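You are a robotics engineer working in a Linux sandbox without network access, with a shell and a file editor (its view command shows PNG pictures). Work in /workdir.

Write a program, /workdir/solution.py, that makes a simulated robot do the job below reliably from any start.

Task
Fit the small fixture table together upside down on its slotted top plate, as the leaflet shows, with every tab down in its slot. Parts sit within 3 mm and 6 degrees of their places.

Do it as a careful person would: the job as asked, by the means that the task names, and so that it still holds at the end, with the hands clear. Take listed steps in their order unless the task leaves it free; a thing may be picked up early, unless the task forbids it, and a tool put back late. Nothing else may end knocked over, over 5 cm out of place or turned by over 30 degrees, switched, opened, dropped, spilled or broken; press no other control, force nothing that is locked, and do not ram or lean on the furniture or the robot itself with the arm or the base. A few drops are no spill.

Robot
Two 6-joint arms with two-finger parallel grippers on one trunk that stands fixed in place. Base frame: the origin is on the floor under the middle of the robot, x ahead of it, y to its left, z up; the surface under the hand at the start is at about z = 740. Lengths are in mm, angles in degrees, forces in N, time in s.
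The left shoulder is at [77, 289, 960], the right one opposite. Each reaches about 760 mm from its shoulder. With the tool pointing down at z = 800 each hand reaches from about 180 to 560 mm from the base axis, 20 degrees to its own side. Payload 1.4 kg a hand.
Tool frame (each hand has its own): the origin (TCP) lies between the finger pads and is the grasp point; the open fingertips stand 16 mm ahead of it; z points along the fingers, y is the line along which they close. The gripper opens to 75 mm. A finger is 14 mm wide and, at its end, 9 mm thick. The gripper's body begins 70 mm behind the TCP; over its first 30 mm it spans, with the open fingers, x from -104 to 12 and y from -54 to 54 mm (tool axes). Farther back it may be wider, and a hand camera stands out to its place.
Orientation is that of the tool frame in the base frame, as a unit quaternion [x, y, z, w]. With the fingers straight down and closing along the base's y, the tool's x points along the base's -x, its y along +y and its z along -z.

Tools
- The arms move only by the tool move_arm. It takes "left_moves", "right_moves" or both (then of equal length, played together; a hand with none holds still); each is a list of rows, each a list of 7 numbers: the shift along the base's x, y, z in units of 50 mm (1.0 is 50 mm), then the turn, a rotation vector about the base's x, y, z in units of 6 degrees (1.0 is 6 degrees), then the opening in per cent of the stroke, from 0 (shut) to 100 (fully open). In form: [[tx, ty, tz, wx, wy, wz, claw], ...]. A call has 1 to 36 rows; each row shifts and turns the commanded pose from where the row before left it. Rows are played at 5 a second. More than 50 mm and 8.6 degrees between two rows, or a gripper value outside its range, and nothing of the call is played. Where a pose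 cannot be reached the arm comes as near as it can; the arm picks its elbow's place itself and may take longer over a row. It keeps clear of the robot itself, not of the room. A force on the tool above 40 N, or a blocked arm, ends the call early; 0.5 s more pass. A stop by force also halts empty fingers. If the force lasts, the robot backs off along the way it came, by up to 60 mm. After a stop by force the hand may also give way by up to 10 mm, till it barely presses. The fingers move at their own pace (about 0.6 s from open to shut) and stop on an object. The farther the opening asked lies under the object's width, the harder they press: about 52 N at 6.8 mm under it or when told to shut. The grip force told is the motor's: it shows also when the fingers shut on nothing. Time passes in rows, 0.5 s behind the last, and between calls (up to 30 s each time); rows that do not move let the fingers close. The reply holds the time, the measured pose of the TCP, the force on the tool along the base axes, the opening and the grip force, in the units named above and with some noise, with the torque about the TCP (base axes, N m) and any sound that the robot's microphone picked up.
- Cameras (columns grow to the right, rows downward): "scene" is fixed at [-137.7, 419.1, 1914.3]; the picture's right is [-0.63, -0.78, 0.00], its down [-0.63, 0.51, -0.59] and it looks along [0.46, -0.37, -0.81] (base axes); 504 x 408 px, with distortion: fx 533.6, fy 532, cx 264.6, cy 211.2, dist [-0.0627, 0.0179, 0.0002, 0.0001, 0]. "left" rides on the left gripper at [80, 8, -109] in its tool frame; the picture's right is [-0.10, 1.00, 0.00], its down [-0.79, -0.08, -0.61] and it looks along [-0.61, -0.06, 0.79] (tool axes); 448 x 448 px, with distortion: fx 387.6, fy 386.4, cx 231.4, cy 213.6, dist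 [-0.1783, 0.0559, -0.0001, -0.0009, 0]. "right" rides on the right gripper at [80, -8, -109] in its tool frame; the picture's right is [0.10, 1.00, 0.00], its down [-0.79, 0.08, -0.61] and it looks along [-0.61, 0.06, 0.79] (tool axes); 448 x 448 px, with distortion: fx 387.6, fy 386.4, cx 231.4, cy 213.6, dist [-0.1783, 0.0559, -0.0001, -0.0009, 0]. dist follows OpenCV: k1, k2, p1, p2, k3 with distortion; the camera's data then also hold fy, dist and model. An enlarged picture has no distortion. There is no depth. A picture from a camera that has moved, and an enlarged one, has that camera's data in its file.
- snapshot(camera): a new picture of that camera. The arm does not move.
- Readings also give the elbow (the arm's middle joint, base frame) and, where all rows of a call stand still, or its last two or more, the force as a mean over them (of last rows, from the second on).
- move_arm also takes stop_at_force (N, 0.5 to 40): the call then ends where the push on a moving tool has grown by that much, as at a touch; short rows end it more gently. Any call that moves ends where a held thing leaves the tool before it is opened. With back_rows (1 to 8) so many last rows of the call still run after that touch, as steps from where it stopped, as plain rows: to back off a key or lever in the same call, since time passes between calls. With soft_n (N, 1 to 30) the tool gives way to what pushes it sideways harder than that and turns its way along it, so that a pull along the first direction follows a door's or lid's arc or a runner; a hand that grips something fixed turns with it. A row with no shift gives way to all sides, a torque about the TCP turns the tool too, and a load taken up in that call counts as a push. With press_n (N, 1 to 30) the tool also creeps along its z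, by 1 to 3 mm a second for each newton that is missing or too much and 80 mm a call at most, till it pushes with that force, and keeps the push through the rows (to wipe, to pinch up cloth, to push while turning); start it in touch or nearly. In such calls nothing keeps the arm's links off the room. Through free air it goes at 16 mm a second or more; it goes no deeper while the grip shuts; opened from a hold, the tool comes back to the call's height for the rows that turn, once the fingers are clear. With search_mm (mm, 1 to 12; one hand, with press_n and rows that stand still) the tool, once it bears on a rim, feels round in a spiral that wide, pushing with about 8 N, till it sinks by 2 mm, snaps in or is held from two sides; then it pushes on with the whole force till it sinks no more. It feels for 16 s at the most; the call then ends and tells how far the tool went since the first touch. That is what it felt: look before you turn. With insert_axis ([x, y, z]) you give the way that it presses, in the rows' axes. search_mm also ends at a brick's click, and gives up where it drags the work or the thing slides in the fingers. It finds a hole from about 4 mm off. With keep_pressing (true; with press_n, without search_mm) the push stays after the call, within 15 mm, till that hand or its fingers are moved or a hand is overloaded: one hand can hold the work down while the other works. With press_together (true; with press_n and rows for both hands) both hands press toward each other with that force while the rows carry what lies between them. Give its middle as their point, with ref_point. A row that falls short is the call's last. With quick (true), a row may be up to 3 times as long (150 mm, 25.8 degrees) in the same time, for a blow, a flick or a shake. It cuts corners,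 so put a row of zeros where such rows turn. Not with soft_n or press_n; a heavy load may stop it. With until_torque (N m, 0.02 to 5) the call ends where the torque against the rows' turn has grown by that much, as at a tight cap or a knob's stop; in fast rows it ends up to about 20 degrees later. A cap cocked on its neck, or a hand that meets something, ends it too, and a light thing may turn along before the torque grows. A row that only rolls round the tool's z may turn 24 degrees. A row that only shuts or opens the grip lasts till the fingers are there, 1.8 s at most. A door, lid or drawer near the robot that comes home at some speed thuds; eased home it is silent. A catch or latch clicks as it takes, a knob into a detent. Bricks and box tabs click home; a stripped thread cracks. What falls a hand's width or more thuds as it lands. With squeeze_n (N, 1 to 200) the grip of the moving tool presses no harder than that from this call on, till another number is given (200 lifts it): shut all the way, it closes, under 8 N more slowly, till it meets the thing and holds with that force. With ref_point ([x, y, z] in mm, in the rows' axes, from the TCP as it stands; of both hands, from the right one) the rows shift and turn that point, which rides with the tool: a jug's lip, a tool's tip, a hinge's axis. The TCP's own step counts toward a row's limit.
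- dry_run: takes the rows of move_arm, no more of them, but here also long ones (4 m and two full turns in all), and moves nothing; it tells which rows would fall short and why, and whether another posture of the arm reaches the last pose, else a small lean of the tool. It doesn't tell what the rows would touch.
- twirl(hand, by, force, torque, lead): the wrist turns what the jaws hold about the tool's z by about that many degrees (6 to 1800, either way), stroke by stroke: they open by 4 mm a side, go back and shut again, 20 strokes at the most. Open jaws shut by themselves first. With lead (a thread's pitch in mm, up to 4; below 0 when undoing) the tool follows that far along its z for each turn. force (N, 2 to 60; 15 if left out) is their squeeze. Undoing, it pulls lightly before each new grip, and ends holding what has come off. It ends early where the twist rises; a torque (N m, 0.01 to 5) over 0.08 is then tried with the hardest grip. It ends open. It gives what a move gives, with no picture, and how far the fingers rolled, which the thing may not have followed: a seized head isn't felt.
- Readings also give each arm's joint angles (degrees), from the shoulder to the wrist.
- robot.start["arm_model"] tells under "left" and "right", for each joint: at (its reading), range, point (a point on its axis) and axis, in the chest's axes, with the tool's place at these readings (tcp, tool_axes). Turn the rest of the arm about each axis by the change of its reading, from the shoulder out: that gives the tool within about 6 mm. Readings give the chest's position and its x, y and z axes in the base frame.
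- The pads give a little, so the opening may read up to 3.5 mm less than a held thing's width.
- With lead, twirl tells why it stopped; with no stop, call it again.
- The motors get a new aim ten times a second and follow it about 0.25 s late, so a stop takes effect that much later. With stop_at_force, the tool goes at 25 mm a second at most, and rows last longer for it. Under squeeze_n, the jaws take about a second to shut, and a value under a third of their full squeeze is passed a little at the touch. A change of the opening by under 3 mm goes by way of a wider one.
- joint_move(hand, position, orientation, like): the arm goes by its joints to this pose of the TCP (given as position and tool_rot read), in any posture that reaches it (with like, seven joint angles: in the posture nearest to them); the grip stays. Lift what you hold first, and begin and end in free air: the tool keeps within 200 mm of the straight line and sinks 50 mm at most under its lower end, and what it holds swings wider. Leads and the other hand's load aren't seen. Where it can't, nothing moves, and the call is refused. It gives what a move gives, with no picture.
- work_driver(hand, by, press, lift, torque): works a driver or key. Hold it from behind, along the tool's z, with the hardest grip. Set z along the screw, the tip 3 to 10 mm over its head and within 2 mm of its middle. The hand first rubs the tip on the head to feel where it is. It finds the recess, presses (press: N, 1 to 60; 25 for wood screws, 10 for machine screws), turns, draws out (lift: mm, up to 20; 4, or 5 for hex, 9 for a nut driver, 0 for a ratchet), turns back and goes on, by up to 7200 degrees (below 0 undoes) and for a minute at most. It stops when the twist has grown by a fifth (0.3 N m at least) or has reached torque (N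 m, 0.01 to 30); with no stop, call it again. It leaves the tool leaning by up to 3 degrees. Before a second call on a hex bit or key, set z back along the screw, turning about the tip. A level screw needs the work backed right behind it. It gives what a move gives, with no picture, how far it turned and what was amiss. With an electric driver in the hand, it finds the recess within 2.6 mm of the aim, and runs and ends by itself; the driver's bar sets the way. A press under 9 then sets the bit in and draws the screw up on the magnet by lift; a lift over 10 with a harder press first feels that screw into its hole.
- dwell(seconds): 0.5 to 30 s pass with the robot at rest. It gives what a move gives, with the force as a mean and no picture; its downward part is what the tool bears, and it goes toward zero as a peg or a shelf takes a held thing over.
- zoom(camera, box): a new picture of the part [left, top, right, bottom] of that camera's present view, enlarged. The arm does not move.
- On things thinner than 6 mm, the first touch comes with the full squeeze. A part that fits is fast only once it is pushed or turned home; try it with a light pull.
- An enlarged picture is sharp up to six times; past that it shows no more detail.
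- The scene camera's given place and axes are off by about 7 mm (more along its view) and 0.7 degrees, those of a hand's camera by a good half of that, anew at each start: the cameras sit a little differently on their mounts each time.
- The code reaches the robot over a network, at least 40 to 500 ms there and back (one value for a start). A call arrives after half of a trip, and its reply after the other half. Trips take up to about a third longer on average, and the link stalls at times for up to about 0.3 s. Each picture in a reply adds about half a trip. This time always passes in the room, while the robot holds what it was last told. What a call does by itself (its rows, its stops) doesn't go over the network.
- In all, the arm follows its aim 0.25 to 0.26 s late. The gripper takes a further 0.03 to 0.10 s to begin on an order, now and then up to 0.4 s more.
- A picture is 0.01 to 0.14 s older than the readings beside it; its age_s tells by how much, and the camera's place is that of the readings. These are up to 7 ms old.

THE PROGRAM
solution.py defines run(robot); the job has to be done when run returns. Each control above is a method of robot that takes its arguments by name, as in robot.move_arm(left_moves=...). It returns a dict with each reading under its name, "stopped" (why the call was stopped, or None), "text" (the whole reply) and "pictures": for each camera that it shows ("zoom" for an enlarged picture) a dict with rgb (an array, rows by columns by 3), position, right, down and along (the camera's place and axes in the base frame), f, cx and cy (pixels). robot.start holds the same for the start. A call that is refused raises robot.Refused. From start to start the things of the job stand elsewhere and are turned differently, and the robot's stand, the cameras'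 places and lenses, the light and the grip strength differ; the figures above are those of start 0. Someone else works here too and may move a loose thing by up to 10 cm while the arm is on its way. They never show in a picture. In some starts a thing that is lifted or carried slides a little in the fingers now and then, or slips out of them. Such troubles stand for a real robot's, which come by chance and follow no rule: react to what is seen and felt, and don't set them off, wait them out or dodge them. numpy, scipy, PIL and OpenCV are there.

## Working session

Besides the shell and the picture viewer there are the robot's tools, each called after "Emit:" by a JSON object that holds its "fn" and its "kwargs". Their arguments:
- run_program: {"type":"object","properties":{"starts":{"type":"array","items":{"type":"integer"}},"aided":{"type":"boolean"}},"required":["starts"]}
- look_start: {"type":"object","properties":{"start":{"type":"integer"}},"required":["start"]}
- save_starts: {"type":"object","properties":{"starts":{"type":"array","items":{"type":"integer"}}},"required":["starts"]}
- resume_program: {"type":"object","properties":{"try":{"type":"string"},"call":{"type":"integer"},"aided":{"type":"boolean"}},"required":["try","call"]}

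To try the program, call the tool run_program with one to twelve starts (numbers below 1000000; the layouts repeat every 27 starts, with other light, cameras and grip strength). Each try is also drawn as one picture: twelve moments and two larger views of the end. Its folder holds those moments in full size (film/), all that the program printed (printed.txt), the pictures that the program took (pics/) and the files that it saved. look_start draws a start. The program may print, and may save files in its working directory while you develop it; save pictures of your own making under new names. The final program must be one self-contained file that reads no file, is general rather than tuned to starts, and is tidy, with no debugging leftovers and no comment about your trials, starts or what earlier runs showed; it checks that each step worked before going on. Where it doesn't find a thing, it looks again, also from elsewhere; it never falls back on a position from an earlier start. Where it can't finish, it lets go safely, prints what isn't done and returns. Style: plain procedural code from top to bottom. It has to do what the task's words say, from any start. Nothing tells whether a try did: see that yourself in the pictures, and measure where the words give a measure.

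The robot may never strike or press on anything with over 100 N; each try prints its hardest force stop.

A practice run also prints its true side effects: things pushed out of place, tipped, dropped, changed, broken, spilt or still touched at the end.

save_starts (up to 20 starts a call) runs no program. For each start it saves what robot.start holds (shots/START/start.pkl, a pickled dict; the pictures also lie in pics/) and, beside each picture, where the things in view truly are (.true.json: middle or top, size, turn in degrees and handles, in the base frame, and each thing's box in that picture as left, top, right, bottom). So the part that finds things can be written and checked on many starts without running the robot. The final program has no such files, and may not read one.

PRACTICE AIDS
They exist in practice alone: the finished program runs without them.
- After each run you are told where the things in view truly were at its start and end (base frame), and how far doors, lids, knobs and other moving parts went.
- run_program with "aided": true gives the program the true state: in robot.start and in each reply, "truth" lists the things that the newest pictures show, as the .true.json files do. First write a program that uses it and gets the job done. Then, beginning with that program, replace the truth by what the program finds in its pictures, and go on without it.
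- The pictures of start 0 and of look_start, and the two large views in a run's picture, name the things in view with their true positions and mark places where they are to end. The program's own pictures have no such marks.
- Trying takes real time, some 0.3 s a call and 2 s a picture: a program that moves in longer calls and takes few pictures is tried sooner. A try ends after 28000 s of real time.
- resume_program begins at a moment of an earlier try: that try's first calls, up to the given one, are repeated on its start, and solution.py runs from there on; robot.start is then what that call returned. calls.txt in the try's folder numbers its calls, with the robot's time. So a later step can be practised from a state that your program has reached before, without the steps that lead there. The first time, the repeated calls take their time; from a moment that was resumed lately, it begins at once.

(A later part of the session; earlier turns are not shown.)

```bash
cd /workdir; ls; ls runs | tail -20; wc -l src/*.py dev/*.py; cat dev/mk.sh; cat /tmp/x.py; cat dev/hooks.py; cat dev/ld.py
```

```text
dev
old
pics
runs
shots
solution.py
src
start0
view
023_start1
024_start29
024_start32
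024_start38
024_start41
024_start43
024_start49
025_start16
025_start2
025_start4
026_start0
026_start16
026_start2
026_start4
027_start0
027_start20
027_start22
027_start3
027_start5
027_start9
   213 src/10_base.py
   205 src/20_vision.py
   248 src/25_find.py
   174 src/30_motion.py
   169 src/40_survey.py
   133 src/50_plan.py
   129 src/60_pick.py
   173 src/70_fit.py
    37 src/80_run.py
    15 dev/det.py
    32 dev/hooks.py
    35 dev/ld.py
    55 dev/lib.py
    12 dev/mont.py
    10 dev/montage.py
    33 dev/plan_test.py
    60 dev/platefit.py
    15 dev/sweep_test.py
    89 dev/x1.py
    42 dev/xbase.py
    47 dev/xkin.py
  1926 total
cat /workdir/src/[1-8]*.py /workdir/dev/hooks.py /tmp/x.py > /workdir/solution.py
def run(robot):
    job=new_job(Counting(robot))
    try:
        survey(job); say([(p['kind'],p['pose'][:2,3].round()) for p in job['loose']],len(job['bare']))
        assemble(job)
    except Mishap as m: print('MISHAP',m,job['reply']['t']); say('MISHAP',m)
    finally:
        save(job); dump()


# ======== dev hooks
import pickle,time
np.set_printoptions(precision=2,suppress=True,linewidth=170)
LOG=[]; _LOGF=open('log.txt','w')
def say(*a): print(*a,file=_LOGF,flush=True)
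def things(r):
    th=r.get('truth') or []; return th['things'] if isinstance(th,dict) else th
_look=look
def look(job,arm):
    pic=_look(job,arm); pic['side']=arm['side']; pic['n']=len(LOG); pic['t']=job['reply']['t']; pic['opening']=opening_now(job,arm)
    LOG.append(dict({k:v for k,v in pic.items() if k not in('colours','slopes','hidden')},errors=arm['errors'].copy(),held=arm['held'] and dict(arm['held'])))
    return pic
def save(job,name='state'):
    pickle.dump({k:v for k,v in job.items() if k not in('robot','reply','pics')},open(name+'.pkl','wb'))
def dump(): pickle.dump(LOG,open('log.pkl','wb'))
def load(robot,f):
    job=pickle.load(open(f,'rb')); job.update(robot=robot,reply=robot.start); return job
def NOTE(job,tag,pic,T,model,*a):
    say('%6.1f'%job['reply']['t'],tag,('#%d'%pic['n'] if pic else ''),*[np.round(x,1) if isinstance(x,np.ndarray) else x for x in a])
    if pic is not None: LOG[pic['n']].setdefault('marks',[]).append((tag,project(pic,carry(T,model[:,:3]))))
NCALL=[0]
class Counting:
    def __init__(s,r): s.r=r; s.start=r.start; s.Refused=r.Refused
    def __getattr__(s,k):
        def f(**o): NCALL[0]+=1; return getattr(s.r,k)(**o)
        return f
_carry_out=carry_out
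def carry_out(job,move):
    os.makedirs('states',exist_ok=True); save(job,'states/%d'%NCALL[0]); say('---- call',NCALL[0]); return _carry_out(job,move)
import os
import glob,pickle,sys,os,time
os.environ['OMP_NUM_THREADS']='1'
for f in sorted(glob.glob('/workdir/src/[1-8]*.py')): exec(compile(open(f).read(),f,'exec'))
np.set_printoptions(precision=2,suppress=True,linewidth=170)
def start_of(i): return pickle.load(open(f'/workdir/shots/{i}/start.pkl','rb'))
def log_of(n): return pickle.load(open(glob.glob(f'/workdir/runs/{n:03d}_*/log.pkl')[0],'rb'))
def draw(pic,items,s=2,mask=False,text=''):
    im=cv2.resize(pic['rgb'][:,:,::-1],None,fx=s,fy=s,interpolation=cv2.INTER_CUBIC)
    if mask:
        cs,_=cv2.findContours(cv2.resize(pic['hidden'].astype(np.uint8),None,fx=s,fy=s,interpolation=0),cv2.RETR_LIST,cv2.CHAIN_APPROX_NONE); cv2.drawContours(im,cs,-1,(255,0,255),1)
    for px,col in items:
        for u in px:
            if np.isfinite(u).all(): cv2.circle(im,tuple((((u+.5)*s-.5)*8).astype(int).tolist()),8,col,-1,cv2.LINE_AA,3)
    if text: cv2.putText(im,text,(3,14),0,0.45,(0,255,255),1)
    return im
def sheet(ims,cols,name='a'):
    H=max(i.shape[0] for i in ims); W=max(i.shape[1] for i in ims); M=np.zeros((H*((len(ims)+cols-1)//cols),W*cols,3),np.uint8)
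    for k,i in enumerate(ims): M[k//cols*H:k//cols*H+i.shape[0],k%cols*W:k%cols*W+i.shape[1]]=i
    cv2.imwrite(f'/workdir/view/{name}.png',M)
import json
def pic_of(run,name,arm=None,opening=5):
    f=glob.glob(f'/workdir/runs/{run}*/pics/{name}.json')[0]; p=json.load(open(f)); p['rgb']=cv2.imread(f[:-4]+'png')[:,:,::-1].copy()
    if arm:
        prepare(p,arm,opening); p['read']=camera_pose(p)@inv(arm['mount']); p['camera']=to_true(arm,p['read'])@true_mount(arm)
    return p
def run_of(pattern):
    d=glob.glob(f'/workdir/runs/{pattern}')[0]; return pickle.load(open(d+'/state2.pkl' if os.path.exists(d+'/state2.pkl') else d+'/state.pkl','rb')),pickle.load(open(d+'/log.pkl','rb'))
def ready(job,p,recal=True):
    arm=[a for a in job['arms'] if a['side']==p['side']][0]; p=dict(p); prepare(p,arm,p['opening'])
    if recal: p['camera']=model_pose(arm,p['joints'],joint_load(dict(arm,held=p.get('held')),p['joints']),arm['errors'])@true_mount(arm)
    return arm,p
def NOTE(*a): pass
def show(run,ns,cols=4,s=1,name='a'):
    L=pickle.load(open(glob.glob(f'/workdir/runs/{run}')[0]+'/log.pkl','rb')); col={'plate':(0,255,255),'plate?':(255,0,255)}
    sheet([draw(L[n],[(px,col.get(t,(0,0,255))) for t,px in L[n].get('marks',[])],s,text=str(n)) for n in ns if n<len(L)],cols,name)
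```

```bash
cd /workdir; cat src/10_base.py src/20_vision.py
```

```text
import itertools

import cv2
import numpy as np
from scipy.ndimage import gaussian_filter1d, map_coordinates
from scipy.optimize import least_squares, linear_sum_assignment
from scipy.spatial.transform import Rotation

# ---------------------------------------------------------------- the kit (mm)
# Plate frame: origin in the middle of its upper face, y along its long side.
# Sheet frame: origin in the middle of the upper edge, x along the sheet, z up.
# Leg frame: origin in the middle of the upper rim.
BENCH = 740.0
PLATE = (170.0, 250.0, 6.0)
THICK, BODY, TAB, SLOT = 4.8, 35.5, 5.5, 5.2
RACK_TOP = BENCH + 47.5
LEG, LEG_HIGH, LEG_WALL = 32.0, 90.0, 2.5
RIB_X, APRON_X, END_Y = 38.65, 76.06, 116.11
CROSS_Y = (-78.67, -26.22, 26.22, 78.67)
CELL_X, CELL_Y, HOLE_Y, HOLE_R = 57.35, 97.39, 52.45, 8.05
SHEETS = {
    "long rib": dict(length=227.0, tab_at=HOLE_Y, tab=22.0, notches=CROSS_Y,
                     places=[(x, 0.0, 90.0) for x in (-RIB_X, RIB_X)]),
    "cross rib": dict(length=147.0, tab_at=CELL_X, tab=16.0, notches=(),
                      places=[(0.0, y, 0.0) for y in CROSS_Y]),
    "long apron": dict(length=227.0, tab_at=HOLE_Y, tab=30.0, notches=(),
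                       places=[(x, 0.0, 90.0) for x in (-APRON_X, APRON_X)]),
    "short apron": dict(length=157.0, tab_at=24.05, tab=24.0, notches=(),
                        places=[(0.0, y, 0.0) for y in (-END_Y, END_Y)]),
}
HOLES = np.array([(x, y) for x in (-CELL_X, 0, CELL_X) for y in (-HOLE_Y, 0, HOLE_Y)]
                 + [(0, -CELL_Y), (0, CELL_Y)])
MASS = {"long rib": 0.3, "cross rib": 0.2, "long apron": 0.29, "short apron": 0.21, "leg": 0.2}

HANDS = ("left", "right")
WIDE_OPEN = 75.0
JOINTS = [0, 1, 3, 4, 5, 6]
STIFFNESS = np.array([80.0, 80.0, 80.0, 10.0, 10.0, 10.0])  # of the joints, N m / rad
# Ways to grip: how far the hand leans over the part, and how far from its middle it holds it.
GRIPS = [(tilt, 0.0) for tilt in (5, 12, 20, 28, 35, 42, 48)]
LONG_GRIPS = [(tilt, HOLE_Y) for tilt in (20, 28, 35, 42)]
TRAVEL_HEIGHT = BENCH + 125.0
# Sections of a finger: tool z, its x from and to, and its thickness.
FINGER = np.array([(-62, -103, 7, 29), (-45, -80, 7, 24), (-25, -52, 6, 15), (-10, -35, 6, 9), (0, -24, 6, 7), (16, -7, 6, 3)])
FINGERTIPS = np.array([(6.0, -39.0, 16.0), (6.0, 39.0, 16.0)])


class Mishap(Exception):
    """A step did not go as it should."""


# ---------------------------------------------------------------- poses
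def turn(x):
    """Pose from a shift (mm) and a rotation vector (degrees)."""
    T = np.eye(4)
    T[:3, :3] = cv2.Rodrigues(np.radians(np.array(x[3:6], float)))[0]
    T[:3, 3] = x[:3]
    return T


def shift(x, y, z, yaw=0.0):
    return turn([x, y, z, 0, 0, yaw])


def twist(T):
    """Shift and rotation vector of a pose."""
    return np.r_[T[:3, 3], Rotation.from_matrix(T[:3, :3]).as_rotvec(degrees=True)]


def inv(T):
    out = np.eye(4)
    out[:3, :3] = T[:3, :3].T
    out[:3, 3] = -T[:3, :3].T @ T[:3, 3]
    return out


def carry(T, points):
    return np.asarray(points, float) @ T[:3, :3].T + T[:3, 3]


def yaw_of(T):
    return np.degrees(np.arctan2(T[1, 0], T[0, 0]))


def level(T, z):
    """The pose T set upright at the height z."""
    return shift(T[0, 3], T[1, 3], z, yaw_of(T))


def grid(*sides, step=7.0):
    """Points that fill a box given by the two ends of each of its sides."""
    ticks = [np.linspace(a, b, int(np.ceil((b - a) / step)) + 1) for a, b in sides]
    return np.stack(np.meshgrid(*ticks), -1).reshape(-1, 3)


def frame(axes, origin):
    T = np.eye(4)
    u, _, vt = np.linalg.svd(np.column_stack(axes))
    T[:3, :3] = u @ vt
    T[:3, 3] = origin
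    return T


def tool_pose(x, y, z, yaw=0.0, tilt=0.0):
    """Fingers down, leaning by tilt towards the heading yaw; they close across it."""
    return shift(x, y, z, yaw) @ turn([0, 0, 0, 0, 180 - tilt, 0])


def read_pose(reply, side):
    T = np.eye(4)
    T[:3, :3] = Rotation.from_quat(reply[side + "_tool_rot"]).as_matrix()
    T[:3, 3] = reply[side + "_position"]
    return T


def camera_pose(pic):
    return frame([pic["right"], pic["down"], pic["along"]], pic["position"])


# ---------------------------------------------------------------- arm model
# Unknown errors of an arm: joint zeros, give of the joints under load, place of the arm's base,
# seat of the camera. The numbers are how large each is expected to be (degrees and mm).
ERROR_SPREAD = np.r_[[2.5] * 6, [1.5] * 4, 5, 5, 3, 0.5, 0.5, 0.5, 2.5, 2.5, 5.5, 0.3, 0.3, 0.3]


def make_arm(start, side):
    model, chest = start["arm_model"][side], np.array(start["chest position"])
    axes = np.array(model["axis"])[JOINTS]
    pose = read_pose(start, side)
    arm = dict(side=side, at=np.array(model["at"])[JOINTS], range=np.array(model["range"])[JOINTS],
               points=np.array(model["point"])[JOINTS] + chest,
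               axes=axes / np.linalg.norm(axes, axis=1)[:, None],
               home=frame(model["tool_axes"], model["tcp"] + chest),
               mount=inv(pose) @ camera_pose(start["pictures"][side]),
               opening=WIDE_OPEN, errors=np.zeros(len(ERROR_SPREAD)), sights=[], tips=None, held=None, parked=False)
    arm["aim"] = inverse(arm, pose)
    return arm


def forward(arm, q):
    """Tool pose as read, and a point and the axis of each joint, at the joint angles q."""
    M, points, axes = np.eye(4), [], []
    for p, w, angle in zip(arm["points"], arm["axes"], np.radians(q - arm["at"])):
        points.append(M[:3, :3] @ p + M[:3, 3])
        axes.append(M[:3, :3] @ w)
        E = np.eye(4)
        E[:3, :3] = cv2.Rodrigues(w * angle)[0]
        E[:3, 3] = p - E[:3, :3] @ p
        M = M @ E
    return M @ arm["home"], np.array(points), np.array(axes)


def inverse(arm, T):
    """Joint angles at which the tool is read at T, with the elbow up, or None."""
    heading, sign = bearing(arm, carry(T, [-44, 0, -200])), arm["axes"][0][2]
    roll = (heading - yaw_of(T)) % 360 - 180
    q = np.array([sign * heading, 45, 65, 65, 90, sign * np.clip(roll, -115, 115)])
    for _ in range(20):
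        F, points, axes = forward(arm, q)
        miss = np.r_[T[:3, 3] - F[:3, 3], 200 * cv2.Rodrigues(T[:3, :3] @ F[:3, :3].T)[0][:, 0]]
        if np.abs(miss).max() < 0.02:
            return q
        J = np.vstack([np.cross(axes, F[:3, 3] - points).T, 200 * axes.T])
        step = np.degrees(np.linalg.solve(J.T @ J + 25 * np.eye(6), J.T @ miss))
        q = q + step * min(1, 20 / np.abs(step).max())
        q[2] = max(q[2], 15)
    return None


def bearing(arm, point):
    """The heading from the arm's base to a point."""
    way = np.asarray(point)[:2] - arm["points"][0][:2]
    return np.degrees(np.arctan2(way[1], way[0]))


def joint_load(arm, q):
    """How much the hand and what it holds weigh on the four middle joints."""
    T, points, axes = forward(arm, q)
    mass = MASS[arm["held"]["kind"]] if arm["held"] else 0.0
    levers = [np.cross(carry(T, c) - points, [0, 0, -1]) for c in ([-44, 0, -120], [0, 0, 10])]
    return ((levers[0] + 0.25 * mass * levers[1]) * axes).sum(1)[1:5] / 400


def model_pose(arm, q, load, errors):
    give = np.r_[0, (errors[6:10] + [0.5, 2, 2, 0.5]) * load, 0]
    base = shift(*arm["points"][0])
    return base @ turn(errors[10:16]) @ inv(base) @ forward(arm, q + errors[:6] + give)[0]


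def true_pose(arm, q):
    """Where the tool truly is when its joints read q."""
    return model_pose(arm, q, joint_load(arm, q), arm["errors"])


def true_mount(arm):
    return arm["mount"] @ turn(arm["errors"][16:])


def joints_for(arm, T):
    """What the joints have to read for the tool to be truly at T, or None."""
    q = inverse(arm, shift(*(20 * (arm["points"][1] - T[:3, 3]) / np.linalg.norm(arm["points"][1] - T[:3, 3]))) @ T)
    for _ in range(3):
        if q is not None:
            q = inverse(arm, forward(arm, q)[0] @ inv(true_pose(arm, q)) @ T)
    return q


def slack(arm, q):
    """Degrees that the tightest joint has left, short of a stretched elbow; negative out of reach."""
    if q is None:
        return -99.0
    low = np.maximum(arm["range"][:, 0], [-180, -180, 22, -180, -180, -180])
    return min((q - low).min(), (arm["range"][:, 1] - q).min())


# ---------------------------------------------------------------- pictures
def project(pic, points):
    """Pixels of points given in the camera's frame."""
    depth = np.maximum(points[..., 2], 1.0)
    x, y = np.clip(points[..., 0] / depth, -1.3, 1.3), np.clip(points[..., 1] / depth, -1.3, 1.3)
    k1, k2, p1, p2, k3 = pic.get("dist", np.zeros(5))
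    r2 = x * x + y * y
    gain = 1 + r2 * (k1 + r2 * (k2 + r2 * k3))
    u = x * gain + 2 * p1 * x * y + p2 * (r2 + 2 * x * x)
    v = y * gain + 2 * p2 * x * y + p1 * (r2 + 2 * y * y)
    return np.stack([pic["f"] * u + pic["cx"], pic.get("fy", pic["f"]) * v + pic["cy"]], -1)


def rays(pic, pixels):
    """Directions, in the camera's frame, in which these pixels look."""
    K = np.array([[pic["f"], 0, pic["cx"]], [0, pic.get("fy", pic["f"]), pic["cy"]], [0, 0, 1]])
    flat = cv2.undistortPoints(np.array(pixels, float).reshape(-1, 1, 2), K, np.array(pic.get("dist", np.zeros(5))))
    return np.c_[flat[:, 0], np.ones(len(flat))]


def on_plane(pic, camera, pixels, z):
    """Points at the height z that these pixels show."""
    way = rays(pic, pixels) @ camera[:3, :3].T
    return camera[:3, 3] + way * ((z - camera[2, 3]) / np.minimum(way[:, 2], -1e-3))[:, None]


def sample(image, pixels, order=1):
    return map_coordinates(image, [pixels[..., 1], pixels[..., 0]], order=order, mode="nearest")


def gripper_mask(arm, pic, opening):
    """The pixels that the gripper hides from its own camera."""
    mask = np.zeros(pic["rgb"].shape[:2], np.uint8)
    to_camera = inv(true_mount(arm))
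    solids = [[(x, y, z) for x in (-20, 8) for y in np.linspace(-1, 1, 8) * max(54, opening / 2 + 30) for z in (-61, -85)]]
    for s in (-1, 1):
        for low, high in zip(FINGER[:-1], FINGER[1:]):
            solids.append([(x, s * (opening / 2 + y), z) for z, back, front, thick in (low, high)
                           for x in (back, front) for y in (0, thick)])
    for corners in solids:
        pixels = project(pic, carry(to_camera, corners))
        cv2.fillConvexPoly(mask, cv2.convexHull(pixels.round().astype(np.int32)), 1)
    return cv2.dilate(mask, np.ones((9, 9), np.uint8)) > 0


def prepare(pic, arm, opening):
    """Adds the smoothed colours, their gradients and the gripper's mask to a picture."""
    colours = cv2.GaussianBlur(np.sqrt(pic["rgb"].astype(np.float32) + 10), (0, 0), 0.7) * 20
    pic["colours"] = np.moveaxis(colours, 2, 0)
    soft = cv2.GaussianBlur(colours, (0, 0), 1.3)
    gx, gy = cv2.Sobel(soft, -1, 1, 0) / 8, cv2.Sobel(soft, -1, 0, 1) / 8
    pic["slopes"] = np.dstack([gx[..., 0], gy[..., 0], (gx * gx).mean(2), (gx * gy).mean(2), (gy * gy).mean(2)])
    pic["hidden"] = gripper_mask(arm, pic, opening) if arm else np.zeros(colours.shape[:2], bool)
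    return pic


# ---------------------------------------------------------------- edge models
# An edge model has a row for each point on an edge: the point, the edge's direction, the way
# across it, and 1 where the picture is known to get brighter that way (else 0).
def line(a, b, across, step, signed=0):
    a, b = np.array(a, float), np.array(b, float)
    length = np.linalg.norm(b - a)
    count = max(2, int(round(length / step)))
    share = (np.arange(count) + 0.5) / count
    return np.c_[a + share[:, None] * (b - a), np.tile(np.r_[(b - a) / length, across, signed], (count, 1))]


def rectangle(x, y, z, long_x, long_y, step, outward=1, signed=0, trim=0.8):
    a, b, rows = long_x / 2, long_y / 2, []
    for s in (-1, 1):
        rows.append(line((x + s * a, y - b + trim, z), (x + s * a, y + b - trim, z), (s * outward, 0, 0), step, signed))
        rows.append(line((x - a + trim, y + s * b, z), (x + a - trim, y + s * b, z), (0, s * outward, 0), step, signed))
    return np.vstack(rows)


def moved(T, model):
    return np.c_[carry(T, model[:, :3]), model[:, 3:6] @ T[:3, :3].T, model[:, 6:9] @ T[:3, :3].T, model[:, 9]]


def plate_model():
    rows = [rectangle(0, 0, 0, *PLATE[:2], 9, outward=-1, signed=1)]
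    for sheet in SHEETS.values():
        for x, y, yaw in sheet["places"]:
            for s in (-1, 1):
                slot = rectangle(s * sheet["tab_at"], 0, 0, sheet["tab"] + 0.4, SLOT, 5, signed=1, trim=1.2)
                rows.append(moved(shift(x, y, 0, yaw), slot))
    for x, y in HOLES:
        for angle in np.arange(12) * np.pi / 6:
            c, s = np.cos(angle), np.sin(angle)
            rows.append([[x + HOLE_R * c, y + HOLE_R * s, 0, -s, c, 0, c, s, 0, 1]])
    return np.vstack(rows)


PLATE_MODEL = plate_model()


def top_model(kind, step=4):
    """The outline of a part's upper face."""
    if kind == "leg":
        return np.vstack([rectangle(0, 0, 0, LEG, LEG, step / 2, outward=-1, trim=3.5),
                          rectangle(0, 0, 0, LEG - 2 * LEG_WALL, LEG - 2 * LEG_WALL, step / 2, signed=1, trim=2)])
    sheet = SHEETS[kind]
    cuts = [-sheet["length"] / 2] + [x + s * (SLOT / 2 + 1.0) for x in sheet["notches"] for s in (-1, 1)]
    cuts.append(sheet["length"] / 2)
    return np.vstack([rectangle((a + b) / 2, 0, 0, b - a, 4.6 if sheet["notches"] else 5.1, step, outward=-1, trim=1.0)
                      for a, b in zip(cuts[::2], cuts[1::2])])


def box_of(kind, T):
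    """A part as a box: the pose of its middle and its half sizes."""
    size = (LEG, LEG, LEG_HIGH) if kind == "leg" else (SHEETS[kind]["length"], THICK, BODY)
    return T @ shift(0, 0, -size[2] / 2), np.array(size) / 2


def unblocked(points, eye, boxes, margin=1.2):
    """Which points the eye sees past these boxes."""
    free = np.ones(len(points), bool)
    for T, half in boxes:
        a, b = carry(inv(T), points), carry(inv(T), eye)
        with np.errstate(divide="ignore", invalid="ignore"):
            t = (np.array([-1, 1])[:, None, None] * (half + margin) - a) / (b - a)
        free &= np.maximum(t.min(0).max(1), 0) > np.minimum(t.max(0).min(1), 1)
    return free


def in_sight(pic, pixels, border=4):
    rows, columns = pic["hidden"].shape
    inside = (pixels >= border).all(-1) & (pixels < [columns - border, rows - border]).all(-1)
    return inside & ~sample(pic["hidden"], pixels, 0)


def edge_pixels(pic, T, model):
    """Pixels of a model at the pose T (camera frame), the normals there, and how the pixels follow the pose."""
    points = model[:, :3]
    pixels = project(pic, carry(T, points))
    along = project(pic, carry(T, points + 0.1 * model[:, 3:6])) - pixels
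    normal = along[:, ::-1] * [1, -1] / (np.linalg.norm(along, axis=1)[:, None] + 1e-9)
    across = project(pic, carry(T, points + 0.1 * model[:, 6:9])) - pixels
    normal *= np.where((across * normal).sum(1) < 0, -1, 1)[:, None]
    follow = np.stack([project(pic, carry(T @ turn(0.01 * e), points)) - pixels for e in np.eye(6)], 2) / 0.01
    return pixels, normal, follow


def search(pic, T, model, spans):
    """Tries shifts and turns of the model about its origin; spans holds the values for each of the six."""
    pixels, normal, follow = edge_pixels(pic, T, model)
    tries = np.array(list(itertools.product(*spans)), np.float32)
    nx, ny = normal.T.astype(np.float32)
    rows, columns = pic["hidden"].shape
    slopes = np.where(pic["hidden"][..., None], 0, pic["slopes"])
    slopes[[0, -1]] = slopes[:, [0, -1]] = 0
    scores = []
    for chunk in np.array_split(tries, len(tries) // 500 + 1):
        u = np.clip(pixels[:, 0] + chunk @ follow[:, 0].T + 0.5, 0, columns - 1).astype(int)
        v = np.clip(pixels[:, 1] + chunk @ follow[:, 1].T + 0.5, 0, rows - 1).astype(int)
        g = slopes[v, u]
        either = np.sqrt(np.maximum(g[..., 2] * nx * nx + 2 * g[..., 3] * nx * ny + g[..., 4] * ny * ny, 0))
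        sideways = np.sqrt(np.maximum(g[..., 2] + g[..., 4] - either ** 2, 0))
        strength = np.where(model[:, 9] > 0, g[..., 0] * nx + g[..., 1] * ny, either)
        scores.append(np.sqrt(np.clip(strength - sideways, 0, 16)).sum(1))
    return T @ turn(tries[np.concatenate(scores).argmax()])


def find_edges(pic, pixels, normal, signed, reach):
    """How far along each normal the nearest clear edge lies, and whether there is one."""
    steps = np.arange(-reach - 1, reach + 1.01, 0.5)
    spots = pixels[:, None] + steps[None, :, None] * normal[:, None]
    along = normal[:, None, ::-1] * [1, -1]
    profile = np.array([sample(c, spots - along) + sample(c, spots + along) for c in pic["colours"]]) / 2
    slope = 2 * gaussian_filter1d(profile, 1.0, axis=2, order=1, mode="nearest")
    strength = np.where(signed[:, None] > 0, slope[0], np.sqrt((slope ** 2).mean(0)))
    peaks = (strength[:, 1:-1] >= strength[:, :-2]) & (strength[:, 1:-1] > strength[:, 2:]) & (strength[:, 1:-1] > 2.5)
    merit = peaks * np.sqrt(np.abs(strength[:, 1:-1])) * np.exp(-(steps[1:-1] / reach) ** 2)
    k, i = merit.argmax(1) + 1, np.arange(len(pixels))
    a, b, c = strength[i, k - 1], strength[i, k], strength[i, k + 1]
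    return steps[k] + 0.25 * (a - c) / np.minimum(a - 2 * b + c, -1e-6), merit.max(1) > 0


def refine(pic, T, model, prior, spread, reaches=(4, 3, 2, 2)):
    """Pulls the pose T (camera frame) onto the picture's edges, kept near prior by spread.

    Returns the pose, the share of the model's visible points that lie on an edge, their number,
    and how uncertain each of the pose's six numbers is left."""
    weights = np.diag(1 / np.array(spread, float) ** 2)
    for reach in reaches:
        pixels, normal, follow = edge_pixels(pic, T, model)
        seen = in_sight(pic, pixels)
        if seen.sum() < 4:
            return prior, 0.0, 0, np.array(spread, float)
        miss, found = find_edges(pic, pixels[seen], normal[seen], model[seen, 9], reach)
        J = np.einsum("ij,ijk->ik", normal[seen], follow[seen])
        x, back = np.zeros(6), twist(inv(T) @ prior)
        for scale in (reach / 2, reach / 4, 0.5, 0.5):
            w = found / (1 + ((miss - J @ x) / scale) ** 2) / 0.8 ** 2
            H = J.T @ (w[:, None] * J) + weights
            x = np.linalg.solve(H, J.T @ (w * miss) + weights @ back)
        T = T @ turn(x)
    good = found & (np.abs(miss - J @ x) < 1.0)
    return T, good.mean(), int(good.sum()), np.sqrt(np.diag(np.linalg.inv(H)))


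def span(reach, step):
    return np.arange(-reach, reach + step / 2, step) if reach else [0.0]
```

```bash
cd /workdir; cat src/25_find.py src/30_motion.py
```

```text
# ---------------------------------------------------------------- finding things
def lay_flat(pic, z, step, channel):
    """One colour of a picture laid on the level z (rows along y), what of it is seen, and its first corner."""
    camera = pic["camera"]
    spots = on_plane(pic, camera, np.mgrid[0:449:16, 0:449:16].reshape(2, -1).T, z)
    spots = spots[np.linalg.norm(spots - camera[:3, 3], axis=1) < 620]
    low, high = spots.min(0)[:2], spots.max(0)[:2]
    y, x = np.mgrid[low[1]:high[1]:step, low[0]:high[0]:step]
    pixels = project(pic, carry(inv(camera), np.dstack([x, y, np.full_like(x, z)])))
    values = cv2.remap(pic["colours"][channel], pixels.astype(np.float32), None, cv2.INTER_LINEAR,
                       borderMode=cv2.BORDER_REPLICATE)
    return values, in_sight(pic, pixels), low


def band_pass(image, seen, fine, coarse):
    weight = seen.astype(np.float32)
    near, far = (cv2.GaussianBlur(image * weight, (0, 0), s) / (cv2.GaussianBlur(weight, (0, 0), s) + 1e-3)
                 for s in (fine, coarse))
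    return (near - far) * weight


def plate_pattern(yaw, step, size):
    """The plate seen from above: 1 on the steel, 0 in its openings and around it."""
    y, x = (np.mgrid[:3 * size, :3 * size] - (3 * size - 1) / 2) * step / 3
    c, s = np.cos(np.radians(yaw)), np.sin(np.radians(yaw))
    x, y = np.abs(c * x + s * y), np.abs(c * y - s * x)
    steel = (x < PLATE[0] / 2) & (y < PLATE[1] / 2)
    for a, b in HOLES[(HOLES >= 0).all(1)]:
        steel &= np.hypot(x - a, y - b) > HOLE_R
    for sheet in SHEETS.values():
        for a, b, turned in sheet["places"]:
            along, across = (y, x - a) if turned else (x, y - b)
            steel &= (np.abs(along - sheet["tab_at"]) > sheet["tab"] / 2) | (np.abs(across) > SLOT / 2)
    return cv2.resize(steel.astype(np.float32), (size, size), interpolation=cv2.INTER_AREA)


def find_plate(pic):
    """The plate's pose in the camera's frame, or None."""
    step, size = 2.5, 131
    red, seen, low = lay_flat(pic, BENCH + PLATE[2], step, 0)
    marks = np.pad(np.tanh(band_pass(red, seen, 1, 4) / 12), size // 2)
    pattern, guesses = band_pass(plate_pattern(0, step, size), np.ones((size, size)), 1.3, 4), []
    for yaw, scale in itertools.product(range(0, 180, 4), (0.94, 1, 1.06)):
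        turned = cv2.warpAffine(pattern, cv2.getRotationMatrix2D((size // 2, size // 2), -yaw, scale), (size, size))
        _, score, _, at = cv2.minMaxLoc(cv2.matchTemplate(marks, turned, cv2.TM_CCORR))
        guesses.append((score / scale, yaw, scale, at))
    for _, yaw, scale, at in sorted(guesses, reverse=True)[:6]:
        T = inv(pic["camera"]) @ shift(*(low + step * np.array(at)), BENCH + PLATE[2], yaw)
        T[:3, 3] /= scale
        T = search(pic, T, PLATE_MODEL[::2], [span(3, 1.5), span(3, 1.5), span(8, 8), span(4, 4), span(4, 4), span(2, 2)])
        T, share, count, _ = refine(pic, T, PLATE_MODEL, T, [20, 20, 20, 5, 5, 5], (6, 5, 4, 3, 2, 2))
        if share > 0.7 and count > 130:
            return T
    return None


def find_fingertips(arm, pics):
    """Directions in which the camera sees the open fingers' tips; the fingers stay dark in all pictures."""
    bright, tips = cv2.GaussianBlur(np.max([pic["rgb"].max(2) for pic in pics], 0), (0, 0), 0.7), []
    expected = project(pics[0], carry(inv(arm["mount"]), FINGERTIPS))
    for u, v in expected.round().astype(int) - 40:
        patch = bright[v:v + 111, u:u + 81]
        dark = patch < 0.6 * np.percentile(patch, 6) + 0.4 * np.percentile(patch[:12], 10)
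        labels = cv2.connectedComponents(cv2.morphologyEx(np.uint8(dark), cv2.MORPH_OPEN, np.ones((3, 3))))[1]
        finger = labels == np.bincount(labels[-1], dark[-1]).argmax()
        row = finger.any(1).argmax()
        if not 0 < row < 85 or finger[row + 2].sum() > 14:
            return None
        tips.append((u + np.flatnonzero(finger[row + 2]).mean(), v + row - 0.5))
    apart = np.diff(tips, axis=0) - np.diff(expected, axis=0)
    return rays(pics[0], tips)[:, :2] if (np.abs(apart) < [28, 7]).all() else None


def peaks(score, least, apart):
    """Rows and columns of the highest places of a map, best first."""
    tops = (score > least) & (score == cv2.dilate(score, np.ones(apart, np.uint8)))
    return sorted(zip(*np.nonzero(tops)), key=lambda at: -score[at])


def fit_top(pic, kind, T, reach, boxes=(), height=1.5):
    """Fits a part's upper face near the pose T. Returns its pose and the share of its outline that was met."""
    model = top_model(kind)
    model = model[unblocked(carry(T, model[:, :3]), pic["camera"][:3, 3], boxes)]
    prior = inv(pic["camera"]) @ T
    if in_sight(pic, project(pic, carry(prior, model[:, :3]))).sum() < 0.5 * len(top_model(kind)):
        return None, 0.0
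    if kind == "leg":
        spans, spread = [span(reach, 1), span(reach, 1), [0], [0], [0], span(6, 3)], [5, 5, height, 0.3, 0.3, 10]
    else:
        spans, spread = [[0], span(reach, 0.5), [0], [0], [0], span(1.5, 0.5)], [3, 5, height, 0.2, 0.3, 3]
    seen, share, _, _ = refine(pic, search(pic, prior, model, spans), model, prior, spread, (2, 2, 2))
    return pic["camera"] @ seen, share


def leg_guesses(pic):
    """Places where a picture shows something like the bright rim and the dark mouth of a leg."""
    step, size = 1.6, 25
    blue, seen, low = lay_flat(pic, BENCH + LEG_HIGH, step, 2)
    blue = np.log(cv2.GaussianBlur(blue, (0, 0), 0.6))
    y, x = (np.mgrid[:size, :size] - size // 2) * step
    yaws, scores = range(0, 90, 10), []
    for yaw in np.radians(yaws):
        sides = []
        for angle in yaw + np.arange(4) * np.pi / 2:
            out, along = x * np.cos(angle) + y * np.sin(angle), y * np.cos(angle) - x * np.sin(angle)
            rim, mouth = ((np.abs(out - at) < 1.3) & (np.abs(along) < at - 2) for at in (LEG / 2 - 1.2, LEG / 2 - 6.5))
            sides.append(cv2.filter2D(blue, -1, np.float32(rim / rim.sum() - mouth / mouth.sum())))
        scores.append(np.min(sides, 0))
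    best = np.max(scores, 0) * cv2.erode(seen.astype(np.uint8), np.ones((17, 17), np.uint8), borderValue=0)
    return [(best[at], shift(*(low + step * np.array(at[::-1])), BENCH + LEG_HIGH, yaws[np.argmax(scores, 0)[at]]))
            for at in peaks(best, 0.16, (17, 17))[:8]]


def leg_is_plain(pic, T):
    """Whether the picture shows an even, dark body under the rim at T."""
    eye = carry(inv(T), pic["camera"][:3, 3])
    axis = np.abs(eye[:2]).argmax()
    face = grid((np.sign(eye[axis]) * LEG / 2,) * 2, (-9, 9), (-70, -12), step=4)[:, [axis, 1 - axis, 2]]
    pixels = project(pic, carry(inv(pic["camera"]) @ T, face))
    red = sample(pic["colours"][0], pixels[in_sight(pic, pixels)])
    return len(red) < 10 or np.percentile(red, 80) < 1.16 * np.percentile(red, 20)


def nearest_views(pics, point, count):
    """The pictures that show a point from nearest."""
    seeing = [pic for pic in pics if in_sight(pic, project(pic, carry(inv(pic["camera"]), [point])), 10)[0]]
    return sorted(seeing, key=lambda pic: np.linalg.norm(pic["camera"][:3, 3] - point))[:count]


def find_legs(pics):
    """The poses of the legs that stand on the bench in these pictures, the surest first."""
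    legs = []
    guesses = [guess for pic in pics for guess in leg_guesses(pic) if leg_is_plain(pic, guess[1])]
    for _, T in sorted(guesses, key=lambda guess: -guess[0]):
        if all(np.linalg.norm(T[:2, 3] - leg[:2, 3]) > LEG - 4 for leg in legs):
            boxes = [box_of("leg", leg) for leg in legs]
            fits = [fit_top(pic, "leg", T, 5, boxes) for pic in nearest_views(pics, T[:3, 3], 3)]
            fits = sorted([fit for fit in fits if fit[0] is not None], key=lambda fit: -fit[1])
            if fits and fits[0][1] > 0.6 and np.mean([fit[1] for fit in fits]) > 0.5:
                legs.append(level(fits[0][0], BENCH + LEG_HIGH))
    return legs


def ridge(image, step):
    """By what share a strip as wide as a sheet, running along the rows, outshines both its sides."""
    middle, apart = cv2.blur(image, (3, 2 * int(1.5 / step) + 1)), int(round(6 / step))
    return 1 - np.maximum(np.roll(middle, apart, 0), np.roll(middle, -apart, 0)) / np.maximum(middle, 1)


def sheet_guesses(pic):
    """Places where a picture shows a long bright strip at the height of a sheet in its rack."""
    step = 2.0
    blue, seen, low = lay_flat(pic, RACK_TOP, step, 2)
    size, guesses = int(np.hypot(*blue.shape)), []
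    seen = cv2.erode(seen.astype(np.uint8), np.ones((7, 7), np.uint8), borderValue=0)
    for yaw in range(-88, 90, 4):
        A = cv2.getRotationMatrix2D((blue.shape[1] / 2, blue.shape[0] / 2), yaw, 1)
        A[:, 2] += (size - np.array(blue.shape[::-1])) / 2
        strips = np.clip(ridge(cv2.warpAffine(blue, A, (size, size)), step), -0.05, 0.25)
        score = cv2.blur(strips * cv2.warpAffine(seen, A, (size, size)), (int(80 / step), 1))
        for row, column in peaks(score, 0.13, (7, 61)):
            spot = cv2.invertAffineTransform(A) @ [column, row, 1]
            guesses.append((score[row, column], shift(*(low + step * spot), RACK_TOP, yaw)))
    return guesses


def strip_profile(pic, T, boxes):
    """The bright strip near the pose T: its pose, and its brightness along it (NaN where it can't be told)."""
    across, along = np.mgrid[-20:21, -240:241]
    points = carry(T, np.dstack([along, across, 0 * along]))
    pixels = project(pic, carry(inv(pic["camera"]), points))
    seen = in_sight(pic, pixels[20]) & (np.linalg.norm(points[20] - pic["camera"][:3, 3], axis=1) < 700)
    seen &= unblocked(points[20], pic["camera"][:3, 3], boxes, 5)
    core = seen & (np.abs(along[0]) < 60)
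    if core.sum() < 50:
        return None, None
    patch = sample(pic["colours"][2], pixels)
    strips, columns = np.clip(ridge(patch, 1), -0.05, 0.4), np.arange(481)
    lines = list(itertools.product(span(6, 0.5), span(0.05, 0.005)))
    rows = np.array([20 + offset + slope * along[0] for offset, slope in lines])
    scores = map_coordinates(strips, [rows, columns + 0 * rows], order=1)
    best = (np.maximum(scores, 0) * seen * np.exp(-(along[0] / 120) ** 2)).sum(1).argmax()
    if np.median(scores[best][core]) < 0.16:
        return None, np.where(seen, 0.0, np.nan)
    middle, left, right = (np.mean([map_coordinates(patch, [rows[best] + side + d, columns], order=1, mode="nearest")
                                    for d in (-1, 0, 1)], 0) for side in (0, -6, 6))
    top = np.percentile(middle[core], 60)
    seen &= np.minimum(left, right) < 0.9 * top
    return T @ shift(0, lines[best][0], 0, np.degrees(lines[best][1])), np.where(seen, np.minimum(middle / top, 1.08), np.nan)


def sheet_scores(profile):
    """How well each kind of sheet, with its middle at each place, explains a strip's brightness."""
    scores = []
    for sheet in SHEETS.values():
        half = sheet["length"] / 2
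        score = np.convolve(np.nan_to_num(np.clip(profile - 0.85, -0.2, 0.05)), np.ones(int(sheet["length"])), "same") / 25
        for s in (-1, 1):
            inside, outside = (np.mean([np.roll(profile, -int(s * (half + side * d))) for d in (1.5, 2.5, 3.5, 4.5)], 0)
                               for side in (-1, 1))
            score += np.nan_to_num(np.minimum(inside - outside, 0.2))
        for x in sheet["notches"]:
            notch, beside = (np.mean([np.roll(profile, -int(round(x + d))) for d in ds], 0)
                             for ds in ((-2, -1, 0, 1, 2), (-10, -8, 8, 10)))
            score += np.nan_to_num(np.minimum(beside - notch, 0.15) - 0.03)
        scores.append(score)
    return cv2.blur(np.array(scores), (3, 1))


def find_sheets(pics, boxes):
    """The sheets that stand in their racks in these pictures: for each, its score and pose as each kind."""
    sheets, tried = [], []
    for _, T in sorted([guess for pic in pics for guess in sheet_guesses(pic)], key=lambda guess: -guess[0]):
        if any((np.abs(carry(inv(other), T[:3, 3])[:2]) < [reach, 22]).all() for other, reach in tried):
            continue
        views = [(np.linalg.norm(pic["camera"][:3, 3] - T[:3, 3]), *strip_profile(pic, T, boxes))
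                 for pic in nearest_views(pics, T[:3, 3], 4)]
        views = [view for view in views if view[2] is not None]
        good = [view for view in views if view[1] is not None]
        tried.append((T, 40))
        if good and 2 * len(good) >= len(views) + (len(views) == 2):
            scores = sum(sheet_scores(profile) / distance ** 3 for distance, _, profile in good)
            scores = scores[:, 150:331] / sum(1 / view[0] ** 3 for view in good)
            if scores.max() > 0.2:
                sheets.append({kind: (row.max(), good[0][1] @ shift(row.argmax() - 90, 0, 0)) for kind, row in zip(SHEETS, scores)})
                kind = list(SHEETS)[scores.max(1).argmax()]
                tried.append((sheets[-1][kind][1], SHEETS[kind]["length"] / 2 + 40))
    return sheets


def sort_sheets(sheets, kinds):
    """Gives these kinds to the sheets that suit them best. Returns the kinds and poses of those that were found."""
    scores = np.array([[sheet[kind][0] for kind in kinds] for sheet in sheets]).reshape(len(sheets), len(kinds))
    return [(kinds[j], sheets[i][kinds[j]][1]) for i, j in zip(*linear_sum_assignment(-scores))
            if scores[i, j] > max(0.2, max(score for score, _ in sheets[i].values()) - 0.15)]


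def place_sheet(pic, kind, expected, boxes):
    """The pose of a sheet that is expected in its rack, or None if the picture doesn't show it there."""
    T, profile = strip_profile(pic, expected, boxes)
    if T is None:
        return None
    scores = dict(zip(SHEETS, sheet_scores(profile)[:, 222:259]))
    if scores[kind].max() < max(0.2, np.max(list(scores.values())) - 0.15):
        return None
    return T @ shift(scores[kind].argmax() - 18, 0, 0)


# ---------------------------------------------------------------- room for the hand
def hand_points(opening):
    """Points on the fingers, the gripper's body and the camera, in the tool's frame."""
    points = [grid((-104, 12), (-54, 54), (-62, -62), step=12), grid((72, 102), (-21, 21), (-134, -104), step=10),
              grid((12, 72), (-8, 8), (-112, -112), step=12)]
    for z in np.linspace(FINGER[0, 0], FINGER[-1, 0], 20):
        back, front, thick = (np.interp(z, FINGER[:, 0], FINGER[:, i]) for i in (1, 2, 3))
        finger = grid((back, front), (opening / 2, opening / 2 + thick), (z, z))
        points += [finger, finger * [1, -1, 1]]
    return np.vstack(points)


def part_points(kind):
    """Points on a part, in its own frame."""
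    if kind == "leg":
        return grid((-LEG / 2, LEG / 2), (-LEG / 2, LEG / 2), (-LEG_HIGH, 0), step=16)
    return grid((-SHEETS[kind]["length"] / 2, SHEETS[kind]["length"] / 2), (0, 0), (-BODY - TAB, 0), step=10)


def gap(points, boxes):
    """The least distance from the points to the boxes."""
    return min([np.linalg.norm(np.maximum(np.abs(carry(inv(T), points)) - half, 0), axis=1).min()
                for T, half in boxes] + [np.inf])


def in_hand(arm):
    """The held part's pose in the tool's frame."""
    return true_mount(arm) @ arm["held"]["seen"]


def way_up(arm, T, points):
    """Joint angles from the tool pose T straight up, till these points are above all things or the reach ends."""
    way, missing = [], TRAVEL_HEIGHT - carry(T, points)[:, 2].min()
    for height in np.linspace(0, max(missing, 0), int(max(missing, 0) // 25) + 2 * (missing > 0) + (missing <= 0)):
        q = joints_for(arm, shift(0, 0, height) @ T)
        if way and slack(arm, q) < 2:
            break
        way.append(q)
    return way


def lifted(arm, q, points):
    """The joint angles q with the shoulder raised till these points are above all things."""
    q = q.copy()
    while carry(true_pose(arm, q), points)[:, 2].min() < TRAVEL_HEIGHT - 2 and q[1] > -30:
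        q[1], q[3] = q[1] - 1, max(q[3], min(q[3] + 1, 82))
    return q


# ---------------------------------------------------------------- moving
def play(job, arm, rows, **options):
    """Plays rows of [shift in mm, turn in degrees] with the arm's present opening."""
    claw = min(100.0, 100 * arm["opening"] / WIDE_OPEN)
    rows = [[*map(float, np.array(row) / [50, 50, 50, 6, 6, 6]), float(claw)] for row in rows]
    for first in range(0, len(rows), 36):
        job["reply"] = job["robot"].move_arm(**{arm["side"] + "_moves": rows[first:first + 36]}, **options)
        if job["reply"]["stopped"]:
            arm["aim"] = joints_now(job, arm)
            raise Mishap(f"the {arm['side']} arm was stopped: {job['reply']['stopped']}")


def joints_now(job, arm):
    q = inverse(arm, read_pose(job["reply"], arm["side"]))
    return np.array(job["reply"][arm["side"] + "_joint angles"])[JOINTS] if q is None else q


def where(job, arm):
    """The tool's true pose now."""
    return true_pose(arm, joints_now(job, arm))


def opening_now(job, arm):
    return job["reply"][arm["side"] + "_gripper_width"]


def step_between(A, B):
    return np.r_[B[:3, 3] - A[:3, 3], twist(B @ inv(A))[3:]]


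def steer(job, arm, keys, rest=0, speed=40):
    """Takes the joints' aim through the keys: joint angles, each with the least number of rows to spend on it."""
    rows, last = [], forward(arm, arm["aim"])[0]
    for q, count in keys:
        start = arm["aim"]
        while True:
            poses = [last] + [forward(arm, start + (q - start) * (i + 1) / count)[0] for i in range(count)]
            steps = np.array([step_between(A, B) for A, B in zip(poses, poses[1:])])
            if (np.linalg.norm(steps.reshape(-1, 2, 3), axis=2) <= [speed, 8.4]).all():
                break
            count += 1
        rows += list(steps)
        arm["aim"], last = q, poses[-1]
    play(job, arm, rows + [np.zeros(6)] * rest)


def loaded(arm, q, force=(0, 0, 0), at=(0, 0, 0), torque=(0, 0, 0)):
    """The aim at which the soft joints rest at q, carry the held part and push with a force at a point of it."""
    T, points, axes = forward(arm, q)
    torques = axes @ torque
    if arm["held"]:
        part = T @ in_hand(arm)
        for point, push in (((0, 0, -18), (0, 0, 9.81 * MASS[arm["held"]["kind"]])), (at, force)):
            torques = torques + np.cross(axes, (carry(part, point) - points) / 1000) @ push
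    return q + np.degrees(torques / STIFFNESS)


def aim_for(arm, T, **push):
    q = joints_for(arm, T)
    if slack(arm, q) < -3:
        raise Mishap(f"a pose is out of the {arm['side']} arm's reach")
    return loaded(arm, q, **push)


def settle(job, arm, T, gain=0.6):
    """Learns from an arm that rests in free air how far its aim has to lead for the tool to be at T."""
    arm["aim"] = arm["aim"] - gain * (joints_for(arm, T) - joints_now(job, arm))


def travel(job, arm, T):
    """Up, across above all things, and straight down to the tool pose T."""
    points = hand_points(max(arm["opening"], opening_now(job, arm)))[::3]
    if arm["held"]:
        points = np.vstack([points, carry(in_hand(arm), part_points(arm["held"]["kind"]))])
    aim_for(arm, T)
    up, down = way_up(arm, where(job, arm), points), way_up(arm, T, points)[::-1]
    up[0] = joints_now(job, arm)
    count = int(np.abs(down[0] - up[-1]).max() // 7) + 2
    across = [lifted(arm, q, points) for q in np.linspace(up[-1], down[0], count)]
    keys = [(loaded(arm, q), 1) for q in up[1:] + across + down]
    if arm["held"]:
        keys[0], keys[-1] = (keys[0][0], 3), (keys[-1][0], 3)
    steer(job, arm, keys, rest=1)
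    settle(job, arm, T)


def set_claw(job, arm, opening):
    arm["opening"] = opening
    play(job, arm, [np.zeros(6)])


def outward(arm):
    return 1 if arm["side"] == "left" else -1


def fan_pose(arm, heading, radius, z, tilt):
    """A tool pose at this distance from the arm's base, facing away from it; the heading counts outward."""
    return shift(*arm["points"][0][:2], 0, outward(arm) * heading) @ tool_pose(radius, 0, z, 0, tilt)


def park(job, arm):
    if not arm["parked"]:
        travel(job, arm, fan_pose(arm, 40, 260, 980, 0))
    arm["parked"] = True


def take_turn(job, arm):
    """Gets the other arm out of this one's way."""
    for other in job["arms"]:
        if other is not arm:
            park(job, other)
    arm["parked"] = False


def look(job, arm):
    """A picture from the hand, with the joints' readings and the camera's pose by the arm's model."""
    pic = job["robot"].snapshot(camera=arm["side"])["pictures"][arm["side"]]
    prepare(pic, arm, opening_now(job, arm))
    pic["side"], pic["joints"] = arm["side"], inverse(arm, camera_pose(pic) @ inv(arm["mount"]))
    if pic["joints"] is None:
        pic["joints"] = joints_now(job, arm)
    pic["camera"] = true_pose(arm, pic["joints"]) @ true_mount(arm)
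    return pic
```

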